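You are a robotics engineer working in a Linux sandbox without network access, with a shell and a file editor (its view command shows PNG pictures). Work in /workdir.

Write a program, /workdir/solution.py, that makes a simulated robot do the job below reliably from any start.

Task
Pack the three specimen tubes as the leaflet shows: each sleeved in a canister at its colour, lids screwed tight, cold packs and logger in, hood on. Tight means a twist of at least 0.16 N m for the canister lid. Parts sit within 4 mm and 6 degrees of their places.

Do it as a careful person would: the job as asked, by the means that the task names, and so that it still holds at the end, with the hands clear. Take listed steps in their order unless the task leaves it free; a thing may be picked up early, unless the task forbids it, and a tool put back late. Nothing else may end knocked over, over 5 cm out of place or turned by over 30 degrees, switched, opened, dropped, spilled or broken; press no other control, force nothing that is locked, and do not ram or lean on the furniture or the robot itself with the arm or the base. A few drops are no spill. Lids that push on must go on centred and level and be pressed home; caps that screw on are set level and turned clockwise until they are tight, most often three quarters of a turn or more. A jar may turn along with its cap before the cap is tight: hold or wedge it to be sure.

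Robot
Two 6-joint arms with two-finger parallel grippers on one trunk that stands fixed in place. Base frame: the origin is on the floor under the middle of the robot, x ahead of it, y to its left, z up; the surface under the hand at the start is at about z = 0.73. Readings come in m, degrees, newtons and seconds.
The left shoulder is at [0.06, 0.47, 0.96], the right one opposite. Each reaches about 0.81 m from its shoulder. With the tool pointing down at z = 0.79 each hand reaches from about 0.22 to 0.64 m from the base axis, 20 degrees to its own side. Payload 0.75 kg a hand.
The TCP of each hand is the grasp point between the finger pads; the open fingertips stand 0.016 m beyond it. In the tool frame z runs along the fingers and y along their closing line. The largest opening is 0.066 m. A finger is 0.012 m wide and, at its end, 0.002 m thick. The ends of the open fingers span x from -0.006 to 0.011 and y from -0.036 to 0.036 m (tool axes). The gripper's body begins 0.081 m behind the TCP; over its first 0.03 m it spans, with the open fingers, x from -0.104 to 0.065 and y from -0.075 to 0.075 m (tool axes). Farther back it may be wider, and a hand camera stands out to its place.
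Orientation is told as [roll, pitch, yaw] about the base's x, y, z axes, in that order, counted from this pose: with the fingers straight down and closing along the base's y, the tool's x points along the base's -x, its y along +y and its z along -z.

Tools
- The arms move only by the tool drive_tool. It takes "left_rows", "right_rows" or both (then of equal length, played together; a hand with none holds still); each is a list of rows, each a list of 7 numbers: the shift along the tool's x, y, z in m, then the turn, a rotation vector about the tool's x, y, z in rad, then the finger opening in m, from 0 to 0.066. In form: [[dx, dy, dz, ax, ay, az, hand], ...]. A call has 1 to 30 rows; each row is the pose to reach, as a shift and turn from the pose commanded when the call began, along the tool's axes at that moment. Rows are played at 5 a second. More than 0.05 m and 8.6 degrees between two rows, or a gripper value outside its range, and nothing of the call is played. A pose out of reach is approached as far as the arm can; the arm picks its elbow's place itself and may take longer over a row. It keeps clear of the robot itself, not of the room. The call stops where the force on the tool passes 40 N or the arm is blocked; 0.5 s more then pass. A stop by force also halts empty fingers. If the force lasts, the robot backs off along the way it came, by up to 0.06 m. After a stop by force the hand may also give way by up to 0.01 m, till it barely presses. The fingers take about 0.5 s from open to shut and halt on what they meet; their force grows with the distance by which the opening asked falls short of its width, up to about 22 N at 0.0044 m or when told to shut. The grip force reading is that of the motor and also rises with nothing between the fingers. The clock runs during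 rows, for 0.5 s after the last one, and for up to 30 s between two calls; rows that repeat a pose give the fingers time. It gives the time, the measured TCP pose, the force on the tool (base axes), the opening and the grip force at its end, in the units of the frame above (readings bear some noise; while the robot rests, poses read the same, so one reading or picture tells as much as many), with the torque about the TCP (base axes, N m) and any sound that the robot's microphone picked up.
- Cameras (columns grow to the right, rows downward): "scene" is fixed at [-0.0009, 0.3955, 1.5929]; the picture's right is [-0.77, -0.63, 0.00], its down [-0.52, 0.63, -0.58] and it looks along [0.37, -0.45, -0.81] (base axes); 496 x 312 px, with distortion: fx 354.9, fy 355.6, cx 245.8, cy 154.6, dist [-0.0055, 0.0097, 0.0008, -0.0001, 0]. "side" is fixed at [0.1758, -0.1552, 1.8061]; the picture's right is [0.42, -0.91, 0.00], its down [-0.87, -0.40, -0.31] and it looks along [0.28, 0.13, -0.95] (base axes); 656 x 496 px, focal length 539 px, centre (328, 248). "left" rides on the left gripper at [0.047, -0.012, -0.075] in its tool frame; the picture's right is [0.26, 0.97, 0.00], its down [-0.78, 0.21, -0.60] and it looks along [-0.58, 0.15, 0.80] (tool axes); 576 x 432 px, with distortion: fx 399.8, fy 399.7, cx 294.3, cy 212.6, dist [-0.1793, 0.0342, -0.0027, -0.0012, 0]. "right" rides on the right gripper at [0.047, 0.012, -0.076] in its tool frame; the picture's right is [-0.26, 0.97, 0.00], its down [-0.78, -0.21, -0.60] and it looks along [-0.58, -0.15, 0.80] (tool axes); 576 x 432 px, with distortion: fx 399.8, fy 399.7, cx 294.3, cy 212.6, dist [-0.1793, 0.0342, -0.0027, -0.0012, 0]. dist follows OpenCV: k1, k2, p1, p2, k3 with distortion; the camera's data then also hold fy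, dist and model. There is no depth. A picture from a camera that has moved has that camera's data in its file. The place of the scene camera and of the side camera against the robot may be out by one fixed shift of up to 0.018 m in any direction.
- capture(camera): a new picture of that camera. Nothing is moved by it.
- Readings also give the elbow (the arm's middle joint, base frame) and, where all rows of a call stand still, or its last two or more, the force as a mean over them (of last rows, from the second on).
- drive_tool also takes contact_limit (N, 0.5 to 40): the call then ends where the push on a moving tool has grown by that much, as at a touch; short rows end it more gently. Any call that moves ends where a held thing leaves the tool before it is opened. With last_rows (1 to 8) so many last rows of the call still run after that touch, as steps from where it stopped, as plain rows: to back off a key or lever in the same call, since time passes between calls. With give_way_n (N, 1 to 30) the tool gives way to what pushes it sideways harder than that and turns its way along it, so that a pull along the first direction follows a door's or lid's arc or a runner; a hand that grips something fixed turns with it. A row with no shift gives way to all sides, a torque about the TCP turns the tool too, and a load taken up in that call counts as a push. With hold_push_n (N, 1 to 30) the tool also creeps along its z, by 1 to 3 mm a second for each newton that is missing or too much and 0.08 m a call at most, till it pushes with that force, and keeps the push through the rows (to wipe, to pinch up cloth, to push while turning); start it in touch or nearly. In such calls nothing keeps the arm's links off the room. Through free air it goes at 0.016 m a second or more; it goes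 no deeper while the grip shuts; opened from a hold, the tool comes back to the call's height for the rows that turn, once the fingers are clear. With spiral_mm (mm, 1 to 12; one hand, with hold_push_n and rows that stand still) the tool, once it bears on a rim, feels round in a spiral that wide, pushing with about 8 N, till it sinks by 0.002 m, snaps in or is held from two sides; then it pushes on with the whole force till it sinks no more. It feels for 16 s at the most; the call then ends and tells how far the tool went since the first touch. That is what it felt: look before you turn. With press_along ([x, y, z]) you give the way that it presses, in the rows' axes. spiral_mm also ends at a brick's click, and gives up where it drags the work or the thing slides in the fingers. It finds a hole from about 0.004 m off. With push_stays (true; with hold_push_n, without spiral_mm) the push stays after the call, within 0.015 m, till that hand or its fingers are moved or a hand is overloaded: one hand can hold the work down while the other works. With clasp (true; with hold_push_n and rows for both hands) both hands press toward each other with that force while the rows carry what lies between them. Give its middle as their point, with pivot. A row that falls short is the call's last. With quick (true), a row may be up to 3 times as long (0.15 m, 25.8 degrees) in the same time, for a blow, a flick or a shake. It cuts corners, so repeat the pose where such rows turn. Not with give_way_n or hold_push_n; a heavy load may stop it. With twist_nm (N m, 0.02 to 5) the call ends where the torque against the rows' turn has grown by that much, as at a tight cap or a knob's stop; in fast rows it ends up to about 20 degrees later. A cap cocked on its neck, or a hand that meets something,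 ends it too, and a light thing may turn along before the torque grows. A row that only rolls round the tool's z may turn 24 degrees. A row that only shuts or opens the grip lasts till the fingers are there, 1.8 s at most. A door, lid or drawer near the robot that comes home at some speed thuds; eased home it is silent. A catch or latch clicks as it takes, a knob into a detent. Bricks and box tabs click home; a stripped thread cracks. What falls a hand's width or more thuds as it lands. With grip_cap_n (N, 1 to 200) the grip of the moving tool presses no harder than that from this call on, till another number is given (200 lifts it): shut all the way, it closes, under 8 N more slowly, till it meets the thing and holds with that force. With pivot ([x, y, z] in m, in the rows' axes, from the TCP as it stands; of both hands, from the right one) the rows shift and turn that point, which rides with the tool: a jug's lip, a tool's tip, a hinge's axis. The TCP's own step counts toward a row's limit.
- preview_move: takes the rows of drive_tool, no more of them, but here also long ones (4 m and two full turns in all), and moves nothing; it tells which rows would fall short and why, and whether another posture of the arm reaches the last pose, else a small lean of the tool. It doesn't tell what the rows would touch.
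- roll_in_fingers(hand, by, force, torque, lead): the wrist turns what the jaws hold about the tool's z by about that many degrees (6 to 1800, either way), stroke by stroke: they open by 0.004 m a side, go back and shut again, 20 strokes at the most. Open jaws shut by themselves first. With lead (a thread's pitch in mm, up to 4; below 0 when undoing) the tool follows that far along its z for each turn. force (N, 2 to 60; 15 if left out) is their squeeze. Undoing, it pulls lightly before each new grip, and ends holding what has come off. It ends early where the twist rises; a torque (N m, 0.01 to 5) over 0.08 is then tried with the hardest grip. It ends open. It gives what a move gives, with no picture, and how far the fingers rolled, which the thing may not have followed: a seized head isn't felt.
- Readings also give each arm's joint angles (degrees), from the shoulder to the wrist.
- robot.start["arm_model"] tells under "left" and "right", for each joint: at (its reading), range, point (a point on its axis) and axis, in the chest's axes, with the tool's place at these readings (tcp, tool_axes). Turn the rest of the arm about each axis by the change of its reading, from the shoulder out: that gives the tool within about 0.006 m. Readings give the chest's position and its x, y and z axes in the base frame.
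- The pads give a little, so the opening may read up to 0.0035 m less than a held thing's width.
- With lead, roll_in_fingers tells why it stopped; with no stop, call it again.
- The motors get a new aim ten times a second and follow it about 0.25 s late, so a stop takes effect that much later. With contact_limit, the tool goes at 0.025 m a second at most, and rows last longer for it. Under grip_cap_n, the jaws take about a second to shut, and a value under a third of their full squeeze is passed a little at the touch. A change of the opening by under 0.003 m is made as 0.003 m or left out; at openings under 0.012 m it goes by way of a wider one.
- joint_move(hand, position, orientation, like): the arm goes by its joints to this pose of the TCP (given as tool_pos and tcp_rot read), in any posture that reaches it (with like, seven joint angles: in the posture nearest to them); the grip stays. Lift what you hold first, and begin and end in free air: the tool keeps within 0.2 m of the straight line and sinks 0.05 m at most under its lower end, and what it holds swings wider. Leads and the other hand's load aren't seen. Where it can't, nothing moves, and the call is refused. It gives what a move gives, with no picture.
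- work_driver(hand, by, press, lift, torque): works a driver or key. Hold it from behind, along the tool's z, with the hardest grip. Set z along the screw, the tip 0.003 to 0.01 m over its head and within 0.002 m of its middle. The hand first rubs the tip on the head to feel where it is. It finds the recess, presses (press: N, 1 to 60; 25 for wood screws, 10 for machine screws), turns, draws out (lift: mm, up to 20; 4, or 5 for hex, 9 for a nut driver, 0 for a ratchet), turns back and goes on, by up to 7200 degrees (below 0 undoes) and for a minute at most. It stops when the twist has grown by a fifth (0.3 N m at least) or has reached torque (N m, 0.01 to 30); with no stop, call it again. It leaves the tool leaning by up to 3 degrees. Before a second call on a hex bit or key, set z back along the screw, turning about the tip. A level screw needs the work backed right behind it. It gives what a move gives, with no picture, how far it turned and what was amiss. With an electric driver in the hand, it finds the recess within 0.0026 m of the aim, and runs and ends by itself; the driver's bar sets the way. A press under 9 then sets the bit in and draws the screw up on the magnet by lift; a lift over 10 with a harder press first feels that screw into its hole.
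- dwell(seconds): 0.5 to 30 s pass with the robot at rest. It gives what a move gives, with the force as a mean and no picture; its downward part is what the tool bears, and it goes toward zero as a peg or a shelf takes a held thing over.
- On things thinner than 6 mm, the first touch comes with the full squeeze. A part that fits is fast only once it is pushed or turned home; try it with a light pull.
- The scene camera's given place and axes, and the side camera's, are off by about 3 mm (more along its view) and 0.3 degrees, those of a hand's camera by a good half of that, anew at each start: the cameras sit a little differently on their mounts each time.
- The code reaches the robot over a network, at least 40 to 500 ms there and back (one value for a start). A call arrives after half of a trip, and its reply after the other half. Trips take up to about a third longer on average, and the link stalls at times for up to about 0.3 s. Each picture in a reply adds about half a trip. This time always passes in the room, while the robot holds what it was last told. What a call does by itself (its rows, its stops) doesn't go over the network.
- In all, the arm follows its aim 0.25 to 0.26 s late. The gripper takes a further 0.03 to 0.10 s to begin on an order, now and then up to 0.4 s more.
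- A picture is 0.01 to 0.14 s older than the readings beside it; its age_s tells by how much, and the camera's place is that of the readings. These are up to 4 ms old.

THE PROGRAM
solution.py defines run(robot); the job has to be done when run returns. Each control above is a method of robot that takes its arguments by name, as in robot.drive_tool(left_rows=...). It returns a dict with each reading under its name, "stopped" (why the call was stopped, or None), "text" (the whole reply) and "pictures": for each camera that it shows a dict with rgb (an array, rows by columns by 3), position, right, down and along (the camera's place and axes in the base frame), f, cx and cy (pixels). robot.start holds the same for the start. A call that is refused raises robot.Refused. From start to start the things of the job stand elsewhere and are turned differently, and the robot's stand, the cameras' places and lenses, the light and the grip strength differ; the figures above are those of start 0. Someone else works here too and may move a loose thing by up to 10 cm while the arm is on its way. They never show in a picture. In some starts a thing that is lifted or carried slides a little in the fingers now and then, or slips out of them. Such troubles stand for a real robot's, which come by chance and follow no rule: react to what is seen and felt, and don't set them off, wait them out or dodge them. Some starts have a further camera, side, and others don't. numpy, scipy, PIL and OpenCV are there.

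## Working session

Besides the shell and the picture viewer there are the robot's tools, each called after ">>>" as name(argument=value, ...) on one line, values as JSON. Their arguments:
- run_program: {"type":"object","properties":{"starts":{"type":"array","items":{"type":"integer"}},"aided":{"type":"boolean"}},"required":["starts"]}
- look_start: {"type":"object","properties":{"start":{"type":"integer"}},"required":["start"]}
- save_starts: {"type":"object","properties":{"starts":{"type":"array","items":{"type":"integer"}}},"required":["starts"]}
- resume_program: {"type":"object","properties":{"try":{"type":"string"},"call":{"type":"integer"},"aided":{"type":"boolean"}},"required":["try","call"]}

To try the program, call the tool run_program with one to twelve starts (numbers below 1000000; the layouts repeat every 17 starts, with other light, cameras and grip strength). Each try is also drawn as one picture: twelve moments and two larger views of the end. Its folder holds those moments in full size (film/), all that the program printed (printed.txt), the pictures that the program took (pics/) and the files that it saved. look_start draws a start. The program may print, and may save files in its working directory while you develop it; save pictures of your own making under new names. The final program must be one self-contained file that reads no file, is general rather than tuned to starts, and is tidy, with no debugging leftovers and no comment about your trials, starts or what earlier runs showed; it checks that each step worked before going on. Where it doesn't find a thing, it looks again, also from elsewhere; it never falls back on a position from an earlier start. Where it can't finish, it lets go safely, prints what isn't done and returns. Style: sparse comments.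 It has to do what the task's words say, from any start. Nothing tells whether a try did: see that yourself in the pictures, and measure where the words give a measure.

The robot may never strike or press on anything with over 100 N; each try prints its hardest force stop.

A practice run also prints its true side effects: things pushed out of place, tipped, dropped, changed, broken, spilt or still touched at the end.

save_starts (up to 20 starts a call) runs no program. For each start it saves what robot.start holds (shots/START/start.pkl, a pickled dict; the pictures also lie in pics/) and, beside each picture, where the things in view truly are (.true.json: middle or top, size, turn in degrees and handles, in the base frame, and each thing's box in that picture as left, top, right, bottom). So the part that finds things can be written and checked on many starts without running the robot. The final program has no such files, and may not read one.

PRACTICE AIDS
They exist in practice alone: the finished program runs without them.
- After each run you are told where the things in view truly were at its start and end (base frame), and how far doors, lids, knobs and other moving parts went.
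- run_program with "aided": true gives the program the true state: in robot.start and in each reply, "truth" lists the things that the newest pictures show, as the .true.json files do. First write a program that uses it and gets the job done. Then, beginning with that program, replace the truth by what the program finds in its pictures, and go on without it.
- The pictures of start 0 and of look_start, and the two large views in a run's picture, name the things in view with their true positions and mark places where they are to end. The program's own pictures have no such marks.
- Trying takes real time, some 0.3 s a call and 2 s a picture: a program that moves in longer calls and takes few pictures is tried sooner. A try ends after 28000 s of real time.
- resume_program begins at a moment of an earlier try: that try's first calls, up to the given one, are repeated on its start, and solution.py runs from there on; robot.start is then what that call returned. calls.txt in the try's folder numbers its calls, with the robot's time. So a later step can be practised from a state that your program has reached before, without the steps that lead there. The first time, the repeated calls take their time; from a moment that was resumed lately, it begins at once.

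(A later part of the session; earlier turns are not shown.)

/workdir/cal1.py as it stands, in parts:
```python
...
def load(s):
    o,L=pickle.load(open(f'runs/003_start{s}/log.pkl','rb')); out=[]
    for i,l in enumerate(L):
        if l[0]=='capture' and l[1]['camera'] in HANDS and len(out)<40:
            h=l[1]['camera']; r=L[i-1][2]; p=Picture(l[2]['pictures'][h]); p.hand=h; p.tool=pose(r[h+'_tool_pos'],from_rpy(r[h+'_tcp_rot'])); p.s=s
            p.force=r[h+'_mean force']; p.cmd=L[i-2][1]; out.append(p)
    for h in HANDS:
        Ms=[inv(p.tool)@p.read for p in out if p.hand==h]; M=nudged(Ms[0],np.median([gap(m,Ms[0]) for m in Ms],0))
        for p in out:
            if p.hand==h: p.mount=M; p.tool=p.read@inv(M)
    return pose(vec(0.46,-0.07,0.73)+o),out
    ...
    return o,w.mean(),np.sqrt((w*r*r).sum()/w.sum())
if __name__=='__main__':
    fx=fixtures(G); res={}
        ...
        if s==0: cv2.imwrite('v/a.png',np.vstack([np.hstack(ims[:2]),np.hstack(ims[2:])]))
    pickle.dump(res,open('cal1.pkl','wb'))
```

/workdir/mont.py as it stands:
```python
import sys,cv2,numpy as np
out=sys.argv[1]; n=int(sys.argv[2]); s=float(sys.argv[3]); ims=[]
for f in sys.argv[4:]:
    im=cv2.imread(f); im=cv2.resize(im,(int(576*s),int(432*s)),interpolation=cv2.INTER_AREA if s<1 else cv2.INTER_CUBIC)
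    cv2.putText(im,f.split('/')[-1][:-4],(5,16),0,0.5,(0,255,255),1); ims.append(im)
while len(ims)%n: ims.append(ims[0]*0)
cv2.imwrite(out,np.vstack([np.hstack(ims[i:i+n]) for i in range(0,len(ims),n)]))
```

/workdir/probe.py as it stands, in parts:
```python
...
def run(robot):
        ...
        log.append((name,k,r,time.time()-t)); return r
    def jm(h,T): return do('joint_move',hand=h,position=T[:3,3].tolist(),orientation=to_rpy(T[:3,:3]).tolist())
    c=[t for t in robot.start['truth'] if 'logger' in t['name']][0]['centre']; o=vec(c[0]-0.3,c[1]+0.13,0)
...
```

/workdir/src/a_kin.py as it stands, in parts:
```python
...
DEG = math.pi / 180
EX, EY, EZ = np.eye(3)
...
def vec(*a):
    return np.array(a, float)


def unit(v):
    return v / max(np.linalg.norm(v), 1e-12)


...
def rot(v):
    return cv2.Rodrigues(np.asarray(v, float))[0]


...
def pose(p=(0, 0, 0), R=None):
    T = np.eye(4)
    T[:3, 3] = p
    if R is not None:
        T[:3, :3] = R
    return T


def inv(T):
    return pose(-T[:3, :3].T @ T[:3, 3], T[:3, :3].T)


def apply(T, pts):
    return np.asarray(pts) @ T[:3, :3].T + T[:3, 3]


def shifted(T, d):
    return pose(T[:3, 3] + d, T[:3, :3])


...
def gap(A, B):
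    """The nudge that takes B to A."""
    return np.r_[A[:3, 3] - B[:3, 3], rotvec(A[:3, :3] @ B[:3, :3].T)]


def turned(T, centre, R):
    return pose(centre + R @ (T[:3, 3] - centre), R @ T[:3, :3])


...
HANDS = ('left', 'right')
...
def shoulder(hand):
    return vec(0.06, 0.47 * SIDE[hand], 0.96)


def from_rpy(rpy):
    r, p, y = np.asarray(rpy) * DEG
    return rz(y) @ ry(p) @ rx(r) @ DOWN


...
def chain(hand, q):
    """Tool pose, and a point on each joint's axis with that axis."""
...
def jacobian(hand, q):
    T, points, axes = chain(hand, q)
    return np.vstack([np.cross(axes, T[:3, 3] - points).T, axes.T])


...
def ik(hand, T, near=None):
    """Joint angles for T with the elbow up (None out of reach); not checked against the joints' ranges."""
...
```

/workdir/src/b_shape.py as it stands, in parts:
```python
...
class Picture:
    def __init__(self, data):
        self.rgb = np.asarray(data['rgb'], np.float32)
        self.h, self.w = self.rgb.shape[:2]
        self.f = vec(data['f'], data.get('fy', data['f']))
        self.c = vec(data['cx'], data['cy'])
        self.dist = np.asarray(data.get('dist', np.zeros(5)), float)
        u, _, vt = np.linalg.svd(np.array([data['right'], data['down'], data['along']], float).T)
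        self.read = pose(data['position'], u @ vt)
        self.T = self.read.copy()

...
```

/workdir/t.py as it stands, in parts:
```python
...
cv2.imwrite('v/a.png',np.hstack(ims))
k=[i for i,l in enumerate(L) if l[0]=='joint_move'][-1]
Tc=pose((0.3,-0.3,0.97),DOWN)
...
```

View /workdir/v/a.png

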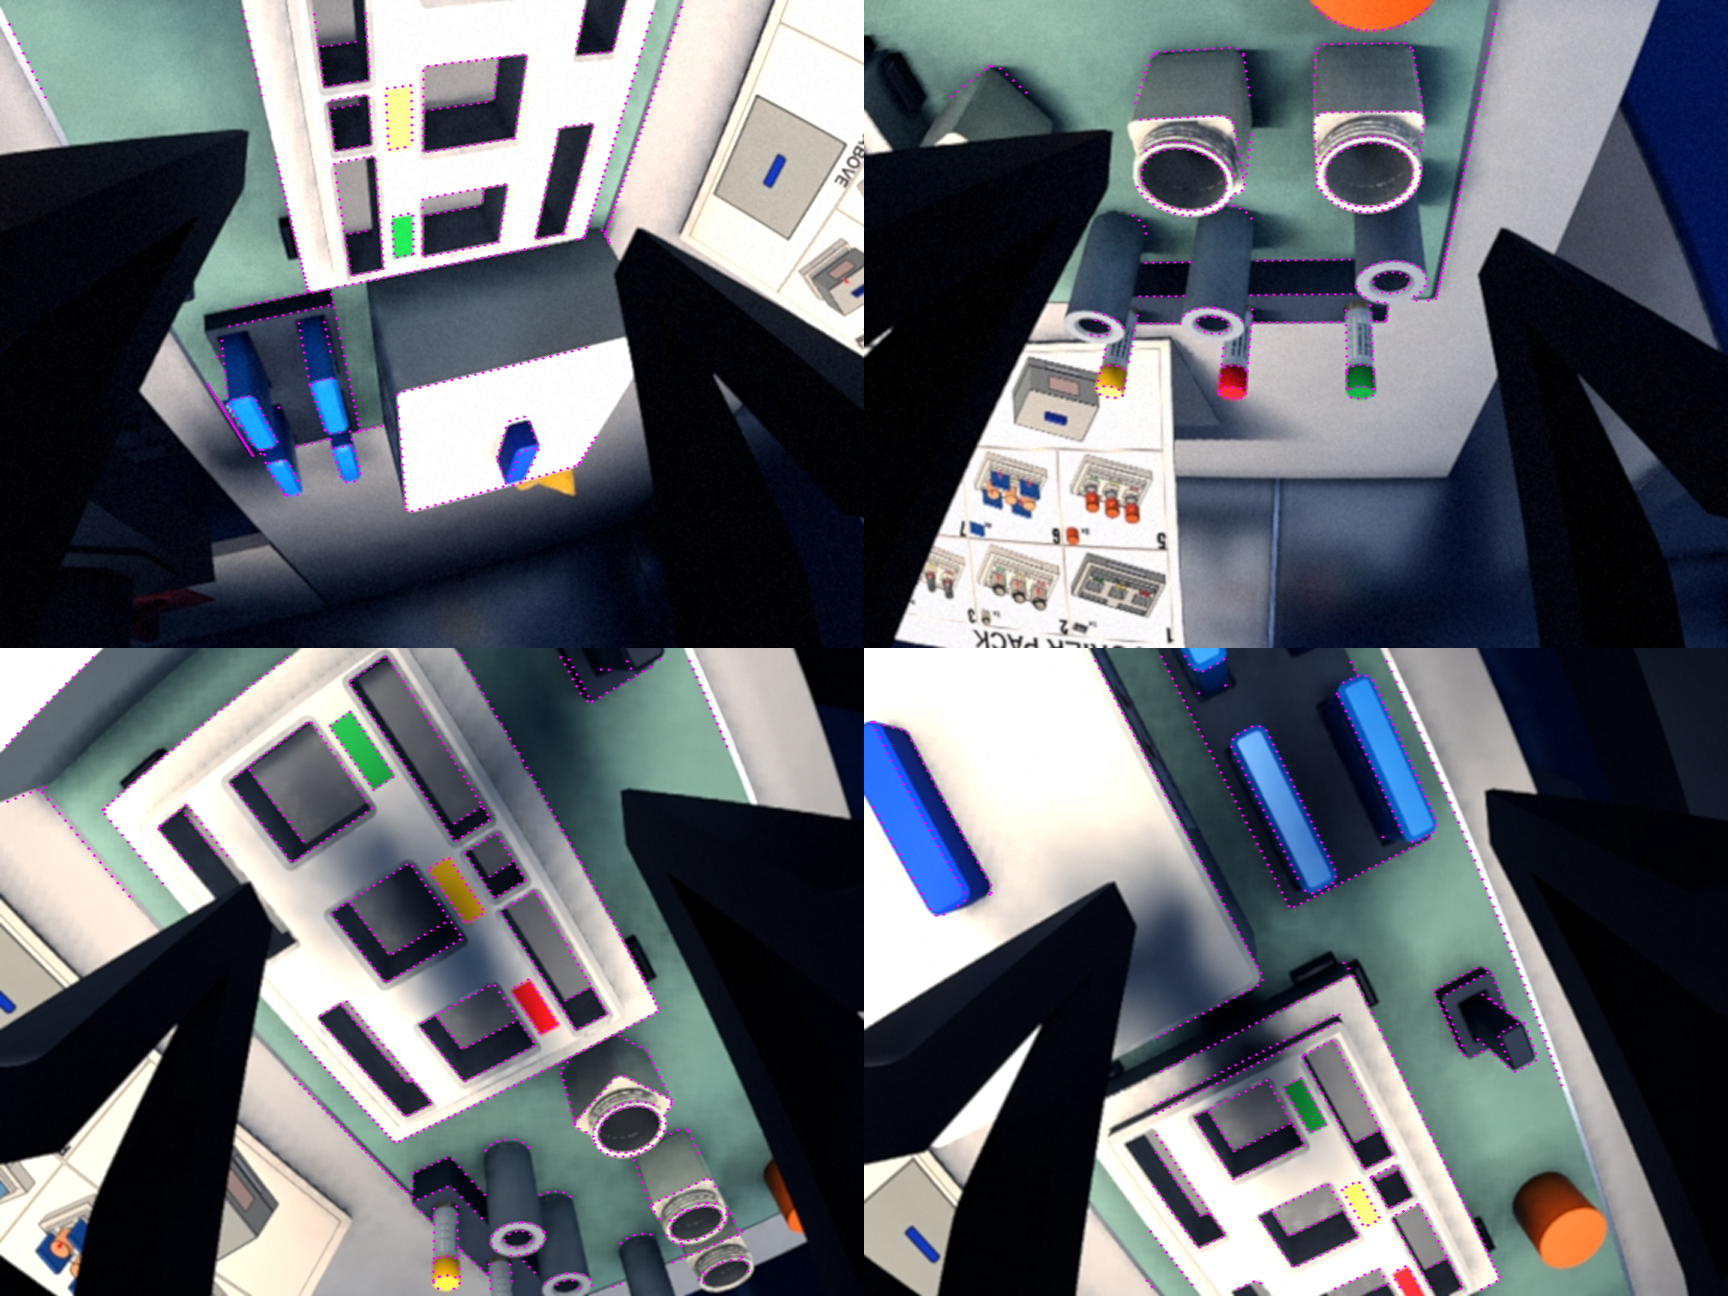

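```bash
cd /workdir; cat > cal3.py <<'E'
src=open('cal1.py').read(); exec(src[:src.index("if __name__")])
res=pickle.load(open('cal1.pkl','rb'))
SC=np.array([1e3,1e3,1e3,57.3,57.3,57.3])
D={}
for s in(0,3,8,16):
    M,P=load(s)
    for i,p in enumerate(P):
        q=ik(p.hand,p.tool); T=res[s,i]@inv(p.mount); qc=ik(p.hand,pose(p.cmd['position'],from_rpy(p.cmd['orientation'])))
        D.setdefault((s,p.hand),[]).append((q,T,p.tool,qc,p.mount))
pickle.dump(D,open('kin.pkl','wb'))
for k in [(0,'left'),(0,'right'),(16,'right')]:
    print(k)
    for q,T,Tr,qc,_ in D[k]:
        e=gap(T,Tr)
        print((q/DEG).round(0),(e*SC).round(1),'tool',(np.r_[e[:3]@Tr[:3,:3],e[3:]@Tr[:3,:3]]*SC).round(1),'dq',(np.linalg.solve(jacobian(k[1],q),e)/DEG).round(1))
E
python3 cal3.py
```

```text
(0, 'left')
[-57.  39. -37.  -3.  73. -57.] [-2.5  0.2  6.4 -4.4  3.6  3.5] tool [ 1.9 -1.4 -6.5  3.9  2.7 -4.7] dq [ 1.4 -2.2  3.2 -5.  -2.8 -1.8]
[-50.  34. -31.   2.  78.  50.] [-3.1 -3.   5.2 -4.6  2.9  3.5] tool [-3.9 -1.9 -5.2  1.7 -4.5 -4.3] dq [ 1.3 -1.4  1.5 -4.8 -1.7 -2.1]
[-55.  26. -12.   6.  53.  54.] [-2.5 -1.1  6.  -4.7  3.3  4.2] tool [-2.8  0.4 -5.9  0.6 -3.6 -6.1] dq [ 1.1 -1.3  1.1 -4.6 -1.6 -2.3]
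[-54.  28. -28.  -4.  83. -15.] [-3.1 -2.2  5.8 -4.3  3.3  3.4] tool [ 0.5 -4.2 -5.5  5.  -0.5 -3.9] dq [ 1.5 -1.5  1.7 -4.9 -1.8 -1.8]
[-62.   7.  34.  52.  23. -11.] [-2.4  3.2  1.8 -4.4  3.8  5. ] tool [ 2.1 -0.9 -3.7  1.4 -0.8 -7.5] dq [ 0.8 -1.1  0.6 -4.3 -1.2 -2.8]
[-68.  45. -54.  10.  89. -45.] [-4.3  0.8  3.2 -3.9  4.1  2.5] tool [ 3.4 -0.9 -4.1  4.4  2.3 -3.7] dq [ 1.3 -3.2  4.9 -4.9 -3.5 -2.6]
[-45.  26.   3. -30.  41.  25.] [ 6.  -0.   9.4 -3.9  2.6  5.7] tool [-7.7  2.  -7.8  1.8 -3.2 -6.4] dq [ 1.3 -1.1  1.2 -5.1 -1.7 -1.4]
[-48.  27. -16.  -3.  66.  40.] [-2.  -3.2  5.8 -4.6  2.7  4.2] tool [-4.2 -1.6 -5.3  2.1 -4.  -5.1] dq [ 1.3 -1.2  1.2 -4.8 -1.7 -2. ]
[-44.  27.  -6. -17.  54.  22.] [ 1.7 -2.2  7.7 -4.3  2.4  5.1] tool [-5.2 -0.9 -6.3  2.5 -3.3 -5.8] dq [ 1.2 -1.2  1.5 -4.8 -2.1 -1.7]
[-66.   9.  19.  22.  35. -49.] [-1.2  1.4  3.4 -4.2  4.1  4.8] tool [-0.3  0.2 -3.8  2.4  0.7 -7.2] dq [ 1.2 -1.1  0.7 -4.8 -1.4 -2.1]
[-54.  38. -35.   2.  81. -11.] [-3.5 -2.   4.  -4.4  3.1  3.6] tool [ 0.6 -3.8 -4.2  4.8 -0.8 -4.2] dq [ 1.3 -1.7  2.3 -4.8 -2.3 -2.2]
[-58.  26.  -8.  -0.  56.  18.] [-1.9 -2.8  6.4 -4.2  3.4  4.7] tool [-3.9 -2.  -5.8  2.9 -2.8 -5.9] dq [ 1.2 -1.1  1.  -4.8 -1.6 -2.1]
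[-73.  23.  15.  57.  18. -85.] [ 3.2  5.2  3.7 -3.6  5.1  4.6] tool [-2.4  5.3 -4.1  1.1  0.7 -7.6] dq [ 1.3 -1.2  1.  -4.2 -1.8 -2.7]
[-51.  32. -34.  -6.  83.   4.] [-2.6 -2.5  6.9 -4.3  3.1  3.4] tool [-1.6 -4.1 -6.4  4.5 -2.  -4. ] dq [ 1.4 -1.4  1.6 -4.9 -1.7 -2. ]
[-27.  18.  14. -46.  36. 148.] [ 7.4  4.4  9.6 -4.3  1.7  5.9] tool [ 6.6  7.2 -8.5 -3.7  0.2 -6.5] dq [ 1.5 -1.1  1.2 -5.6 -1.3 -0.7]
[-47.   2.  23.  22.  61. -21.] [-5.1 -0.7 -0.8 -5.1  2.3  4.6] tool [ 3.7 -3.6 -0.9  4.6  0.4 -5.6] dq [ 1.8 -1.2  0.6 -5.3 -1.4 -1.1]
[-45.   2.  25.   9.  47. -12.] [-2.1 -1.4  2.9 -4.9  2.2  5.1] tool [-0.1 -2.1 -3.2  3.5 -0.7 -6.4] dq [ 1.6 -1.   0.6 -5.1 -1.3 -1.4]
[-49. -13.  42.  24.  49. -40.] [-6.  -0.7  0.6 -5.   2.6  4.9] tool [ 4.6 -2.7 -2.9  3.5  1.4 -6.4] dq [ 1.7 -1.4  0.4 -5.5 -0.9 -0.9]
[-33.   6.   7.   4.  74.   6.] [-1.7 -3.1  1.7 -5.1  1.3  4.2] tool [-0.8 -3.3 -1.9  4.5 -1.9 -4.6] dq [ 1.9 -0.9  0.7 -5.  -1.3 -1.2]
[-58.   6.  22.  23.  48. -77.] [-4.4  1.5  0.5 -4.6  3.3  4.7] tool [ 3.7  1.7 -2.4  2.   3.  -6.4] dq [ 1.5 -1.3  0.9 -5.1 -1.4 -1.5]
(0, 'right')
[ 42.  35. -42.  -2. 100. -33.] [-2.1  4.2  3.3  1.3 -1.5  1.8] tool [-3.3  3.1 -3.5  1.2 -1.7 -1.7] dq [ 0.6 -1.7  2.3 -0.1 -2.6 -1.2]
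[45.  6. 20.  6. 45. 11.] [-4.2  3.5  5.4  1.  -2.3  1.4] tool [ 0.2  6.  -4.8 -0.2 -2.2 -1.8] dq [ 1.1 -1.5  1.4 -0.8 -2.2 -0.2]
[52. 27. -2. 13. 39. 43.] [-4.6  4.3  6.1  1.  -2.4  1. ] tool [ 3.7  6.7 -4.3 -1.2 -1.7 -1.8] dq [ 1.1 -1.3  1.5 -1.2 -2.5  0.1]
[ 68.  23.  -8. -20.  67. 101.] [-7.3  7.9  4.4  1.1 -0.7  2.3] tool [ 8.4  4.8 -6.4 -2.   0.3 -1.8] dq [ 1.1 -0.6  0.3 -0.2 -1.3 -0.8]
[ 73.  25.  -5. -32.  65.  84.] [-9.5  7.7  3.1  0.9 -0.2  2.7] tool [ 6.5  7.8 -7.5 -2.1 -0.3 -1.9] dq [ 1.2 -0.7  0.5 -0.1 -1.4 -0.9]
[ 46.  33. -31.  -1.  99. -25.] [-2.7  4.6  2.6  1.6 -1.3  1.8] tool [-2.9  4.3 -3.   1.  -1.8 -1.7] dq [ 0.7 -1.5  1.8 -0.1 -2.4 -1.1]
[  34.   38.  -28.   14.   72. -109.] [-0.2  1.6  2.6  1.1 -2.1  1.3] tool [-1.6 -1.6 -2.1  2.   0.5 -1.8] dq [ 0.2 -1.6  2.5  0.2 -3.  -1.9]
[ 34.  -0.  22.  -0.  53. -64.] [-2.7  2.1  4.7  0.8 -2.2  1.7] tool [-3.   1.2 -4.8  2.1 -0.9 -1.8] dq [ 0.6 -1.7  1.6 -0.3 -2.1 -1. ]
[ 33.  25.  -7.   3.  67. -95.] [-0.8  2.3  3.6  1.  -1.9  1.7] tool [-2.5 -1.1 -3.4  2.1  0.2 -1.8] dq [ 0.3 -1.4  1.7 -0.  -2.4 -1.5]
[ 35.   5.  28.  25.  35. -65.] [-2.4 -0.6  3.9  0.3 -2.8  0.8] tool [-1.   1.8 -4.2  2.1 -0.9 -1.9] dq [ 0.7 -1.7  1.9 -0.3 -2.8 -1.1]
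[ 77.   2.  36. -49.  41.  86.] [-12.1   6.7   3.    0.5   0.3   2.7] tool [ 4.4 11.  -7.8 -2.1 -0.1 -1.8] dq [ 1.7 -0.8  0.2  0.6 -0.7 -1.2]
[ 51.  37. -28.  -2.  80.  48.] [-4.8  6.7  3.3  1.2 -1.7  1.8] tool [ 4.3  7.  -3.6 -1.2 -1.8 -1.7] dq [ 1.1 -1.3  1.8 -0.6 -2.5 -0.5]
[  30.   26.   -2.   18.   52. -116.] [-0.3  0.4  3.8  0.6 -2.4  1.1] tool [-1.1 -1.2 -3.5  1.8  0.9 -1.8] dq [ 0.2 -1.4  1.8 -0.  -2.5 -1.6]
[ 56.  45. -51.   0.  91.  51.] [-5.4  7.   3.6  1.4 -1.6  1.6] tool [ 4.5  7.8 -3.3 -1.3 -1.6 -1.7] dq [ 1.  -1.6  2.3 -0.5 -2.8 -0.7]
[ 43.  33. -38.  -1. 100. -46.] [-2.3  4.2  3.4  1.4 -1.5  1.8] tool [-3.9  2.5 -3.6  1.6 -1.3 -1.7] dq [ 0.6 -1.6  2.  -0.1 -2.5 -1.2]
[ 33.  19. -12.  -7. 108. -45.] [-1.3  3.4  0.9  1.6 -1.3  1.8] tool [-2.6  2.2 -1.5  1.6 -1.4 -1.6] dq [ 0.5 -1.3  1.3  0.1 -2.  -1.1]
[ 17.  14.   4.  12.  96. -29.] [-1.1  1.7  1.5  0.8 -2.4  1.1] tool [-0.1  2.5 -0.7  1.5 -1.8 -1.5] dq [ 0.4 -1.7  1.5 -0.2 -2.1 -1.1]
[ 40.   1.  30.  -8.  69. -53.] [-2.7  4.   2.8  1.3 -1.4  1.9] tool [-3.7  2.5 -3.4  1.9 -1.  -1.6] dq [ 1.  -1.6  1.1 -0.1 -1.5 -0.7]
[44. 19. -9. 12. 99. 64.] [-1.9  4.8  1.7  2.  -1.5  1.2] tool [ 4.   3.5 -1.2 -1.9 -1.1 -1.8] dq [ 0.6 -1.2  1.   0.1 -2.1 -1.1]
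[38.  3. 22.  0. 66. 96.] [-0.8  5.6  3.6  1.1 -1.5  1.8] tool [ 5.1  2.2 -3.6 -1.9  0.1 -1.8] dq [ 0.9 -0.9  0.4 -0.1 -1.3 -0.9]
(16, 'right')
[ 52.  26. -14. -17.  63.  76.] [ 1.7  2.9  0.6 -0.5 -1.8  2.8] tool [-0.8  3.3  0.2 -1.  -1.4 -2.9] dq [ 0.4 -0.2  0.6 -1.4 -1.6 -1.7]
[ 65.  30.  -7. -43.  51. 109.] [-0.5  5.9  2.6 -0.7 -1.4  3.1] tool [ 1.2  6.1 -1.8 -1.7 -0.5 -3. ] dq [ 0.4 -0.1  0.2 -1.4 -1.3 -1.7]
[ 38.  41. -36.   7.  72. -86.] [ 0.   5.7 -1.3 -0.7 -2.1  2.3] tool [-4.6 -2.7  2.6  1.1  1.2 -2.8] dq [ 0.9  0.1  0.1 -1.5 -1.3 -1.5]
[45. 21. -6.  8. 50. 17.] [ 1.9  4.2 -0.1 -0.7 -2.3  2.4] tool [-3.1  2.8  2.1  0.5 -1.1 -3.1] dq [ 0.6  0.4 -0.4 -1.4 -1.  -1.7]
[ 64.  21.  15. -64.  28. 147.] [-0.7  2.1  2.  -1.8 -1.7  2. ] tool [ 1.1  2.6 -1.  -0.4 -0.5 -3.1] dq [ 0.4  0.1 -0.2 -1.1  0.6 -1.9]
[ 40.  42. -47.   8.  84. -22.] [ 1.6  4.5 -1.4 -0.6 -2.2  1.9] tool [-4.3  0.7  2.5  1.7 -0.4 -2.4] dq [ 0.8  0.3 -0.2 -1.6 -1.1 -1.5]
[ 32.  41. -34.   0.  83. -58.] [ 1.6  4.3 -2.2 -0.7 -1.7  2.5] tool [-4.3 -1.6  2.2  1.7  0.7 -2.5] dq [ 0.9  0.1  0.3 -1.5 -1.4 -1.4]
[ 52.  30. -10. -21.  53. -24.] [ 1.3  8.3  1.6 -0.7 -1.6  3. ] tool [-8.5 -1.2 -0.4  1.3 -0.7 -3.1] dq [ 0.7  0.6 -0.9 -1.3 -0.6 -1.7]
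[ 48.  34. -21. -11.  63. -29.] [ 1.4  6.5  0.5 -0.6 -1.9  2.7] tool [-6.7 -0.3  0.4  1.6 -0.5 -2.9] dq [ 0.8  0.4 -0.4 -1.5 -1.  -1.5]
[ 73.  52. -46. -40.  73. 125.] [-1.4  4.2  3.2 -0.6 -1.5  2.5] tool [ 2.2  3.8 -3.3 -1.9 -0.2 -2.3] dq [ 0.5 -0.5  1.  -1.4 -1.5 -1.2]
[ 52.  45. -37. -11.  58.  93.] [-0.4  3.9  0.4 -0.8 -2.1  2.6] tool [ 2.7  2.9  0.3 -1.2 -1.  -3. ] dq [ 0.6 -0.2  0.7 -1.6 -1.5 -1.6]
[ 41.  32. -23.  -1.  60. -70.] [ 0.8  6.5  0.6 -0.9 -2.1  2.5] tool [-5.7 -3.   1.2  1.3  0.6 -3. ] dq [ 0.9  0.4 -0.5 -1.6 -0.9 -1.4]
[ 57.  27. -11. -10.  51.  56.] [ 1.6  4.7  1.2 -0.3 -2.   2.8] tool [-2.2  4.5  0.6 -0.5 -1.2 -3.1] dq [ 0.4  0.2 -0.3 -1.1 -1.1 -2.1]
[ 37.  36. -31.   2.  68. -74.] [ 1.   5.7 -0.4 -0.9 -2.   2.4] tool [-4.9 -2.6  1.7  1.3  0.9 -2.9] dq [ 0.9  0.3 -0.2 -1.5 -1.1 -1.5]
[ 48.  45. -48.  -3.  82. -18.] [ 1.4  5.1 -0.2 -0.5 -2.   2.2] tool [-5.1  0.9  1.   1.6 -0.6 -2.5] dq [ 0.7  0.4 -0.5 -1.6 -0.9 -1.5]
[ 26.  29. -17.  -5.  99. -44.] [ 1.7  2.2 -2.7 -0.6 -1.3  2.6] tool [-3.3 -1.3  1.6  2.1  0.6 -1.9] dq [ 0.9 -0.1  0.6 -1.6 -1.5 -1.3]
[43. 15. -4.  1. 86. 89.] [ 1.6 -0.8 -1.5 -0.1 -1.4  2.5] tool [-1.7  0.8  1.3 -0.9 -1.3 -2.4] dq [ 0.4 -0.4  0.8 -1.2 -1.3 -2. ]
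[  9. -21.  58.  31.  39. -96.] [ 0.9  1.1 -1.1 -1.8 -1.8  2.6] tool [-0.6 -0.5  1.6  0.8  0.9 -3.5] dq [ 1.4 -0.1  0.2 -1.6 -1.5 -0.9]
[ 29.  17.   5.   4.  70. 123.] [-1.   0.3 -2.4 -0.6 -1.6  2.8] tool [ 0.1 -0.9  2.5 -1.6 -0.7 -2.8] dq [ 0.8 -0.6  1.2 -1.5 -1.7 -1.6]
[ 19.   8.   5.  -1.  87. -63.] [ 2.8  1.3 -2.  -0.9 -1.2  2.6] tool [-1.8 -2.9  1.4  1.6  1.1 -2.3] dq [ 0.9  0.1  0.2 -1.5 -1.2 -1.4]
```

```bash
cd /workdir; cat > cal4.py <<'E'
exec(open('src/a_kin.py').read()); import pickle
np.set_printoptions(precision=2,suppress=True,linewidth=190)
D=pickle.load(open('kin.pkl','rb')); SC=np.array([1e3,1e3,1e3,57.3,57.3,57.3])
def grav(h,q):
    T,P,A=chain(h,q); s=P[0]
    ms=[(0.8,s+0.7*(P[2]-s),1),(0.75,P[2]+0.55*(P[3]-P[2]),2),(0.1,P[3]+0.04*T[:3,2],4),(0.65,apply(T,vec(-0.025,0,-0.1)),5)]
    return np.array([sum(A[j]@np.cross(c-P[j],-9.81*m*EZ) for m,c,k in ms if k>=j) for j in range(6)])
def model(h,q,qc,x,use):
    g=grav(h,q); dq=x[:6]+x[6:12]*g+x[12:18]*np.tanh(g/0.03)+x[18:24]*np.clip((qc-q+vec(0,.55,.42,0,0,0)*DEG)/(vec(.25,.55,.5,.15,.2,.3)*DEG),-1,1)+x[42:48]*np.sin(q)+x[48:54]*np.cos(q)
    T,P,A=chain(h,q+dq)
    T=shifted(T,x[36]*unit(P[2]-P[0])+x[37]*unit(P[3]-P[2])+x[38]*A[1])
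    T=T@pose(x[24:27],rot(x[27:30])); T=turned(T,shoulder(h),rot(x[33:36])); return shifted(T,x[30:33])
base=np.zeros(54); base[:6]=3*DEG
def pri(names):
    s=base.copy()+1e-9
    if 'g' in names: s[6:12]=np.array([0,.3,.5,1,1,1])*DEG+1e-9
    if 'gs' in names: s[12:18]=0.5*DEG
    if 'bl' in names: s[18:24]=0.5*DEG
    if 'tool' in names: s[24:27]=0.003; s[27:30]=0.5*DEG
    if 'base' in names: s[30:33]=0.005; s[33:36]=0.5*DEG
    if 'len' in names: s[36:39]=0.003
    if 'sin' in names: s[42:54]=0.5*DEG
    return s
N=np.array([.0004]*3+[.1*DEG]*3)
for names in (['tool'],['tool','base'],['tool','g'],['tool','gs'],['tool','bl'],['tool','len'],['tool','sin'],['tool','g','gs'],['tool','g','gs','bl'],['tool','g','gs','bl','base'],['tool','g','gs','bl','base','len'],['tool','g','gs','bl','base','len','sin']):
    R=[];X=[];LOO=[]; s=pri(names); act=np.flatnonzero(s>1e-8)
    for (st,h),d in D.items():
        x=np.zeros(54)
        for it in range(2):
            f=lambda x: np.concatenate([gap(T,model(h,q,qc,x,0))/N for q,T,Tr,qc,_ in d]); r=f(x)
            J=np.array([(r-f(x+1e-5*np.eye(54)[k]))/1e-5 for k in act]).T; H=J.T@J+np.diag(1/s[act]**2)
            x[act]+=np.linalg.solve(H,J.T@r-x[act]/s[act]**2)
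        r=f(x); Hi=np.linalg.inv(H)
        for i in range(len(d)):
            Ji=J[6*i:6*i+6]; LOO.append(np.linalg.solve(np.eye(6)-Ji@Hi@Ji.T,r[6*i:6*i+6])*N*SC)
        X.append(x)
    print(names,np.sqrt(np.mean(np.square(LOO),0)))
    if names in(['tool','g','gs','bl'],['tool','g','gs','bl','base','len']):
        for x in X: print('   ',(x[:6]/DEG).round(1),(x[7:12]/DEG).round(2),(x[15:18]/DEG).round(2),(x[18:24]/DEG).round(2),(x[24:30]*SC).round(1),(x[30:36]*SC).round(1),(x[36:39]*1e3).round(1))
print({k:(d[0][4][:3,3]*1e3).round(1) for k,d in D.items()}); print(D[0,'left'][0][4][:3,:3].round(4).tolist())
E
OMP_NUM_THREADS=1 python3 cal4.py
```

```text
['tool'] [0.97 1.11 1.09 0.19 0.19 0.15]
['tool', 'base'] [0.52 0.61 0.46 0.13 0.11 0.14]
['tool', 'g'] [0.87 1.02 0.83 0.21 0.18 0.15]
['tool', 'gs'] [0.97 1.11 1.08 0.2  0.2  0.14]
['tool', 'bl'] [0.97 1.01 1.06 0.21 0.19 0.16]
['tool', 'len'] [0.71 1.03 0.74 0.17 0.14 0.15]
['tool', 'sin'] [0.79 0.86 0.84 0.21 0.21 0.18]
['tool', 'g', 'gs'] [0.91 1.01 0.83 0.21 0.18 0.15]
['tool', 'g', 'gs', 'bl'] [0.95 1.01 0.88 0.21 0.19 0.15]
    [ 1.2 -1.4 -0.7 -4.6 -1.2 -2.1] [ 0.02  0.55  0.98 -0.83 -0.18] [-0.09 -0.08 -0.05] [ 0.12 -0.01 -0.06  0.08 -0.02  0.08] [-0.4  1.   0.6  0.1 -0.1 -0.1] [0. 0. 0. 0. 0. 0.] [0. 0. 0.]
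    [ 0.6 -1.3  0.4 -0.2 -2.2 -1.1] [ 0.06  0.22  0.78 -0.68 -0.1 ] [-0.18 -0.01  0.09] [ 0.09 -0.03 -0.08 -0.02 -0.08  0.  ] [ 2.   1.7 -2.4  0.2 -0.1 -0. ] [0. 0. 0. 0. 0. 0.] [0. 0. 0.]
    [0.2 0.6 0.1 0.1 0.9 0.1] [-0.01 -0.23 -0.39 -0.01  0.06] [-0.03  0.04 -0.01] [0.04 0.   0.04 0.   0.   0.02] [-1.6  0.7 -1.   0.   0.1  0. ] [0. 0. 0. 0. 0. 0.] [0. 0. 0.]
    [-0.9  1.3 -0.7  1.2  1.8  2.6] [-0.08 -0.11 -0.87 -0.17 -0.08] [0.02 0.09 0.07] [-0.04  0.05  0.08  0.04  0.02 -0.02] [ 0.8 -1.5 -3.4 -0.1  0.1  0.1] [0. 0. 0. 0. 0. 0.] [0. 0. 0.]
    [-1.2  0.1  0.2  2.9 -0.6 -1.3] [ 0.03 -0.15  0.09 -0.3  -0.51] [-0.02  0.46  0.  ] [ 0.02  0.03  0.   -0.02 -0.06 -0.02] [ 3.6  0.3 -4.  -0.4  0.  -0. ] [0. 0. 0. 0. 0. 0.] [0. 0. 0.]
    [-0.7 -1.1  1.   2.8 -1.8  0.8] [ 0.06  0.02 -0.03 -0.04 -0.64] [ 0.02 -0.06 -0.03] [-0.04 -0.01 -0.09 -0.02 -0.02  0.01] [ 0.4  0.7 -1.6 -0.  -0.2  0. ] [0. 0. 0. 0. 0. 0.] [0. 0. 0.]
    [ 1.2 -1.  -0.2 -3.9 -1.6  0.9] [ 0.05  0.45 -0.15 -0.54  0.35] [ 0.04 -0.25 -0.02] [ 0.04 -0.04 -0.09  0.03 -0.04  0.1 ] [-1.3  0.2  0.7 -0.1 -0.1  0. ] [0. 0. 0. 0. 0. 0.] [0. 0. 0.]
    [ 0.7 -0.6  0.6 -1.5 -0.8 -1.5] [ 0.05 -0.13  0.27  0.69  0.41] [ 0.11 -0.36 -0.02] [ 0.02 -0.02 -0.04  0.01 -0.17  0.01] [-2.1 -0.6  3.  -0.  -0.1 -0. ] [0. 0. 0. 0. 0. 0.] [0. 0. 0.]
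['tool', 'g', 'gs', 'bl', 'base'] [0.59 0.59 0.49 0.14 0.14 0.14]
['tool', 'g', 'gs', 'bl', 'base', 'len'] [0.61 0.6  0.5  0.14 0.14 0.14]
    [ 1.3  0.1 -0.  -4.4 -1.3 -1.9] [ 0.01 -0.12  0.47  0.33  0.09] [0.   0.03 0.01] [-0.02  0.02  0.01  0.01  0.02 -0.01] [-1.8  1.   2.4 -0.   0.  -0.1] [-6.2  5.5  3.4 -0.5  0.2  0. ] [-1.   0.3 -1.1]
    [ 0.1 -0.3 -0.4 -0.2 -2.2 -1.6] [ 0.02  0.2   0.03 -0.24 -0.03] [-0.03  0.02  0.07] [-0.04  0.    0.03 -0.02 -0.02 -0.02] [ 1.3  0.8 -1.8  0.1 -0.1 -0. ] [-6.7 -1.   2.5 -0.1  0.2  0. ] [0.2 0.9 0.7]
    [-0.  -0.1  0.1  0.2  0.7 -0.1] [-0.01 -0.01 -0.19 -0.19  0.09] [-0.    0.06 -0.02] [0.03 0.   0.03 0.   0.03 0.02] [-1.3  0.3 -0.5 -0.1 -0.1 -0. ] [ 3.9 -0.7  0.4  0.1  0.2 -0. ] [ 0.5 -0.8 -0.1]
    [-0.3 -0.2  0.4  1.2  1.8  3.1] [ 0.01 -0.07 -0.12 -0.06 -0.39] [-0.03 -0.03  0.01] [-0.02  0.02  0.03  0.02 -0.01 -0.03] [ 1.4 -0.9 -2.1 -0.   0.   0.1] [ 7.2 -0.9  0.3  0.  -0.1 -0. ] [-0.4  0.3 -0.4]
    [-1.   0.3 -0.2  2.7 -0.5 -1.1] [ 0.01  0.07  0.15 -0.04 -0.01] [ 0.02  0.08 -0.01] [ 0.03  0.   -0.01 -0.01 -0.02  0.03] [ 3.2  0.8 -3.3 -0.2  0.  -0. ] [-2.4 -1.8  2.8  0.1 -0.3 -0. ] [-0.9  1.2  1. ]
    [-1.   0.2  0.5  2.9 -1.7  0.5] [ 0.01 -0.13 -0.2   0.04 -0.13] [ 0.02 -0.   -0.02] [-0.02  0.01  0.01 -0.    0.02 -0.  ] [-0.4  0.2  0.2  0.   0.1  0. ] [-5.8 -2.6  0.2  0.3 -0.2 -0. ] [0.7 0.2 0.6]
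    [ 1.3  0.7  0.3 -4.3 -1.5  1.1] [ 0.01 -0.12 -0.   -0.   -0.21] [ 0.02 -0.03  0.01] [ 0.02 -0.   -0.01  0.02  0.03  0.  ] [-1.9  0.3  1.7 -0.   0.   0. ] [-5.4  2.9  1.  -0.1 -0.8  0. ] [-0.8  0.5  0.4]
    [ 0.6 -0.3  0.3 -1.4 -0.6 -1.7] [ 0.02 -0.18  0.08  0.71  0.32] [ 0.1  -0.37 -0.02] [ 0.03 -0.   -0.02  0.04 -0.16  0.03] [-2.1 -0.9  1.  -0.  -0.  -0. ] [-1.3  2.1 -2.9 -0.1  0.   0. ] [-0.2 -1.5 -1.7]
['tool', 'g', 'gs', 'bl', 'base', 'len', 'sin'] [0.51 0.58 0.46 0.14 0.14 0.15]
{(0, 'left'): array([ 46.9, -12.7, -75.8]), (0, 'right'): array([ 47.6,  12.1, -75. ]), (3, 'left'): array([ 47.1, -12.8, -76. ]), (3, 'right'): array([ 47.7,  12.1, -74.7]), (8, 'left'): array([ 47. , -12.8, -75.7]), (8, 'right'): array([ 47.5,  12. , -75. ]), (16, 'left'): array([ 47.2, -12.4, -76.1]), (16, 'right'): array([ 47.4,  13.1, -74.7])}
[[0.2568, -0.7765, -0.5754], [0.9665, 0.2057, 0.1537], [-0.0009, -0.5956, 0.8033]]
```

```bash
cd /workdir
ls runs/003_start3/pics/*left.png | sed -n 17,21p; python3 mont.py v/a.png 3 1 $(ls runs/003_start3/pics/*left.png | sed -n 18,19p) $(ls runs/003_start8/pics/*left.png | sed -n 18p) $(ls runs/003_start8/pics/*right.png | sed -n 17,21p) shots/12/pics/000_left.png
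cat > cal5.py <<'E'
src=open('cal4.py').read(); exec(src[:src.index('def model')])
for st in (0,3,8,16):
    o,L=pickle.load(open(f'runs/003_start{st}/log.pkl','rb'))
    for h in HANDS:
        rows=[];prev=None
        for i,(n,k,r,dt) in enumerate(L):
            if n=='joint_move' and k['hand']==h:
                q=ik(h,pose(r[h+'_tool_pos'],from_rpy(r[h+'_tcp_rot']))); qc=ik(h,pose(k['position'],from_rpy(k['orientation'])))
                if prev is not None and L[i+1][0]=='dwell':
                    r2=L[i+1][2]; q2=ik(h,pose(r2[h+'_tool_pos'],from_rpy(r2[h+'_tcp_rot'])))
                    rows.append((q-qc,q2-qc,np.sign(qc-prev),grav(h,q),abs(qc-prev)>3*DEG))
                prev=q
        e,e2,s,g,big=map(np.array,zip(*rows)); out=''
        for j in range(6):
            A=np.c_[g[:,j],-s[:,j]][big[:,j]]; x=np.linalg.lstsq(A,e[big[:,j],j]/DEG,rcond=1e-3)[0]; x2=np.linalg.lstsq(A,e2[big[:,j],j]/DEG,rcond=1e-3)[0]
            out+=' | %.2f %.2f/%.2f (%.2f)'%(x[0],x[1],x2[1],np.std(A@x-e[big[:,j],j]/DEG))
        print(st,h[0],out)
print(g.mean(0),g.std(0))
E
python3 cal5.py
```

```text
runs/003_start3/pics/060_left.png
runs/003_start3/pics/064_left.png
runs/003_start3/pics/067_left.png
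runs/003_start3/pics/071_left.png
runs/003_start3/pics/074_left.png
0 l  | 0.00 0.10/0.08 (0.09) | 0.14 0.86/0.80 (0.13) | 0.14 0.50/0.38 (0.19) | 0.62 0.30/0.15 (0.17) | 0.13 0.31/0.22 (0.17) | 2.17 0.29/0.20 (0.23)
0 r  | 0.00 0.05/0.05 (0.08) | 0.14 0.78/0.73 (0.11) | 0.16 0.54/0.44 (0.20) | 0.62 0.20/0.17 (0.17) | 0.28 0.32/0.25 (0.18) | 0.37 0.29/0.23 (0.22)
3 l  | 0.00 0.02/0.03 (0.11) | 0.15 0.91/0.88 (0.19) | 0.12 0.44/0.38 (0.37) | 0.63 0.21/0.15 (0.14) | 0.47 0.26/0.24 (0.30) | -0.40 0.23/0.15 (0.25)
3 r  | 0.00 0.12/0.10 (0.05) | 0.14 0.76/0.68 (0.17) | 0.14 0.50/0.35 (0.16) | -0.28 0.25/0.18 (0.16) | 0.49 0.37/0.24 (0.18) | 2.99 0.28/0.22 (0.26)
8 l  | 0.00 0.09/0.08 (0.09) | 0.15 0.78/0.70 (0.12) | 0.13 0.57/0.44 (0.16) | 0.91 0.13/0.08 (0.21) | 0.15 0.35/0.24 (0.16) | 0.03 0.26/0.20 (0.24)
8 r  | 0.00 0.00/0.02 (0.11) | 0.15 0.75/0.71 (0.19) | 0.11 0.40/0.31 (0.20) | 1.11 0.12/0.02 (0.20) | 0.45 0.20/0.14 (0.24) | 4.50 0.21/0.13 (0.24)
16 l  | 0.00 0.07/0.07 (0.11) | 0.15 0.82/0.76 (0.14) | 0.14 0.50/0.33 (0.24) | 0.66 0.21/0.16 (0.22) | 0.19 0.38/0.23 (0.23) | 1.44 0.29/0.18 (0.32)
16 r  | 0.00 0.06/0.05 (0.13) | 0.16 0.87/0.80 (0.14) | 0.11 0.47/0.35 (0.18) | 0.62 0.18/0.11 (0.19) | 0.37 0.20/0.15 (0.18) | 1.42 0.23/0.18 (0.14)
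[0.   7.26 3.47 0.04 0.14 0.01] [0.   1.57 0.22 0.24 0.16 0.04]
```

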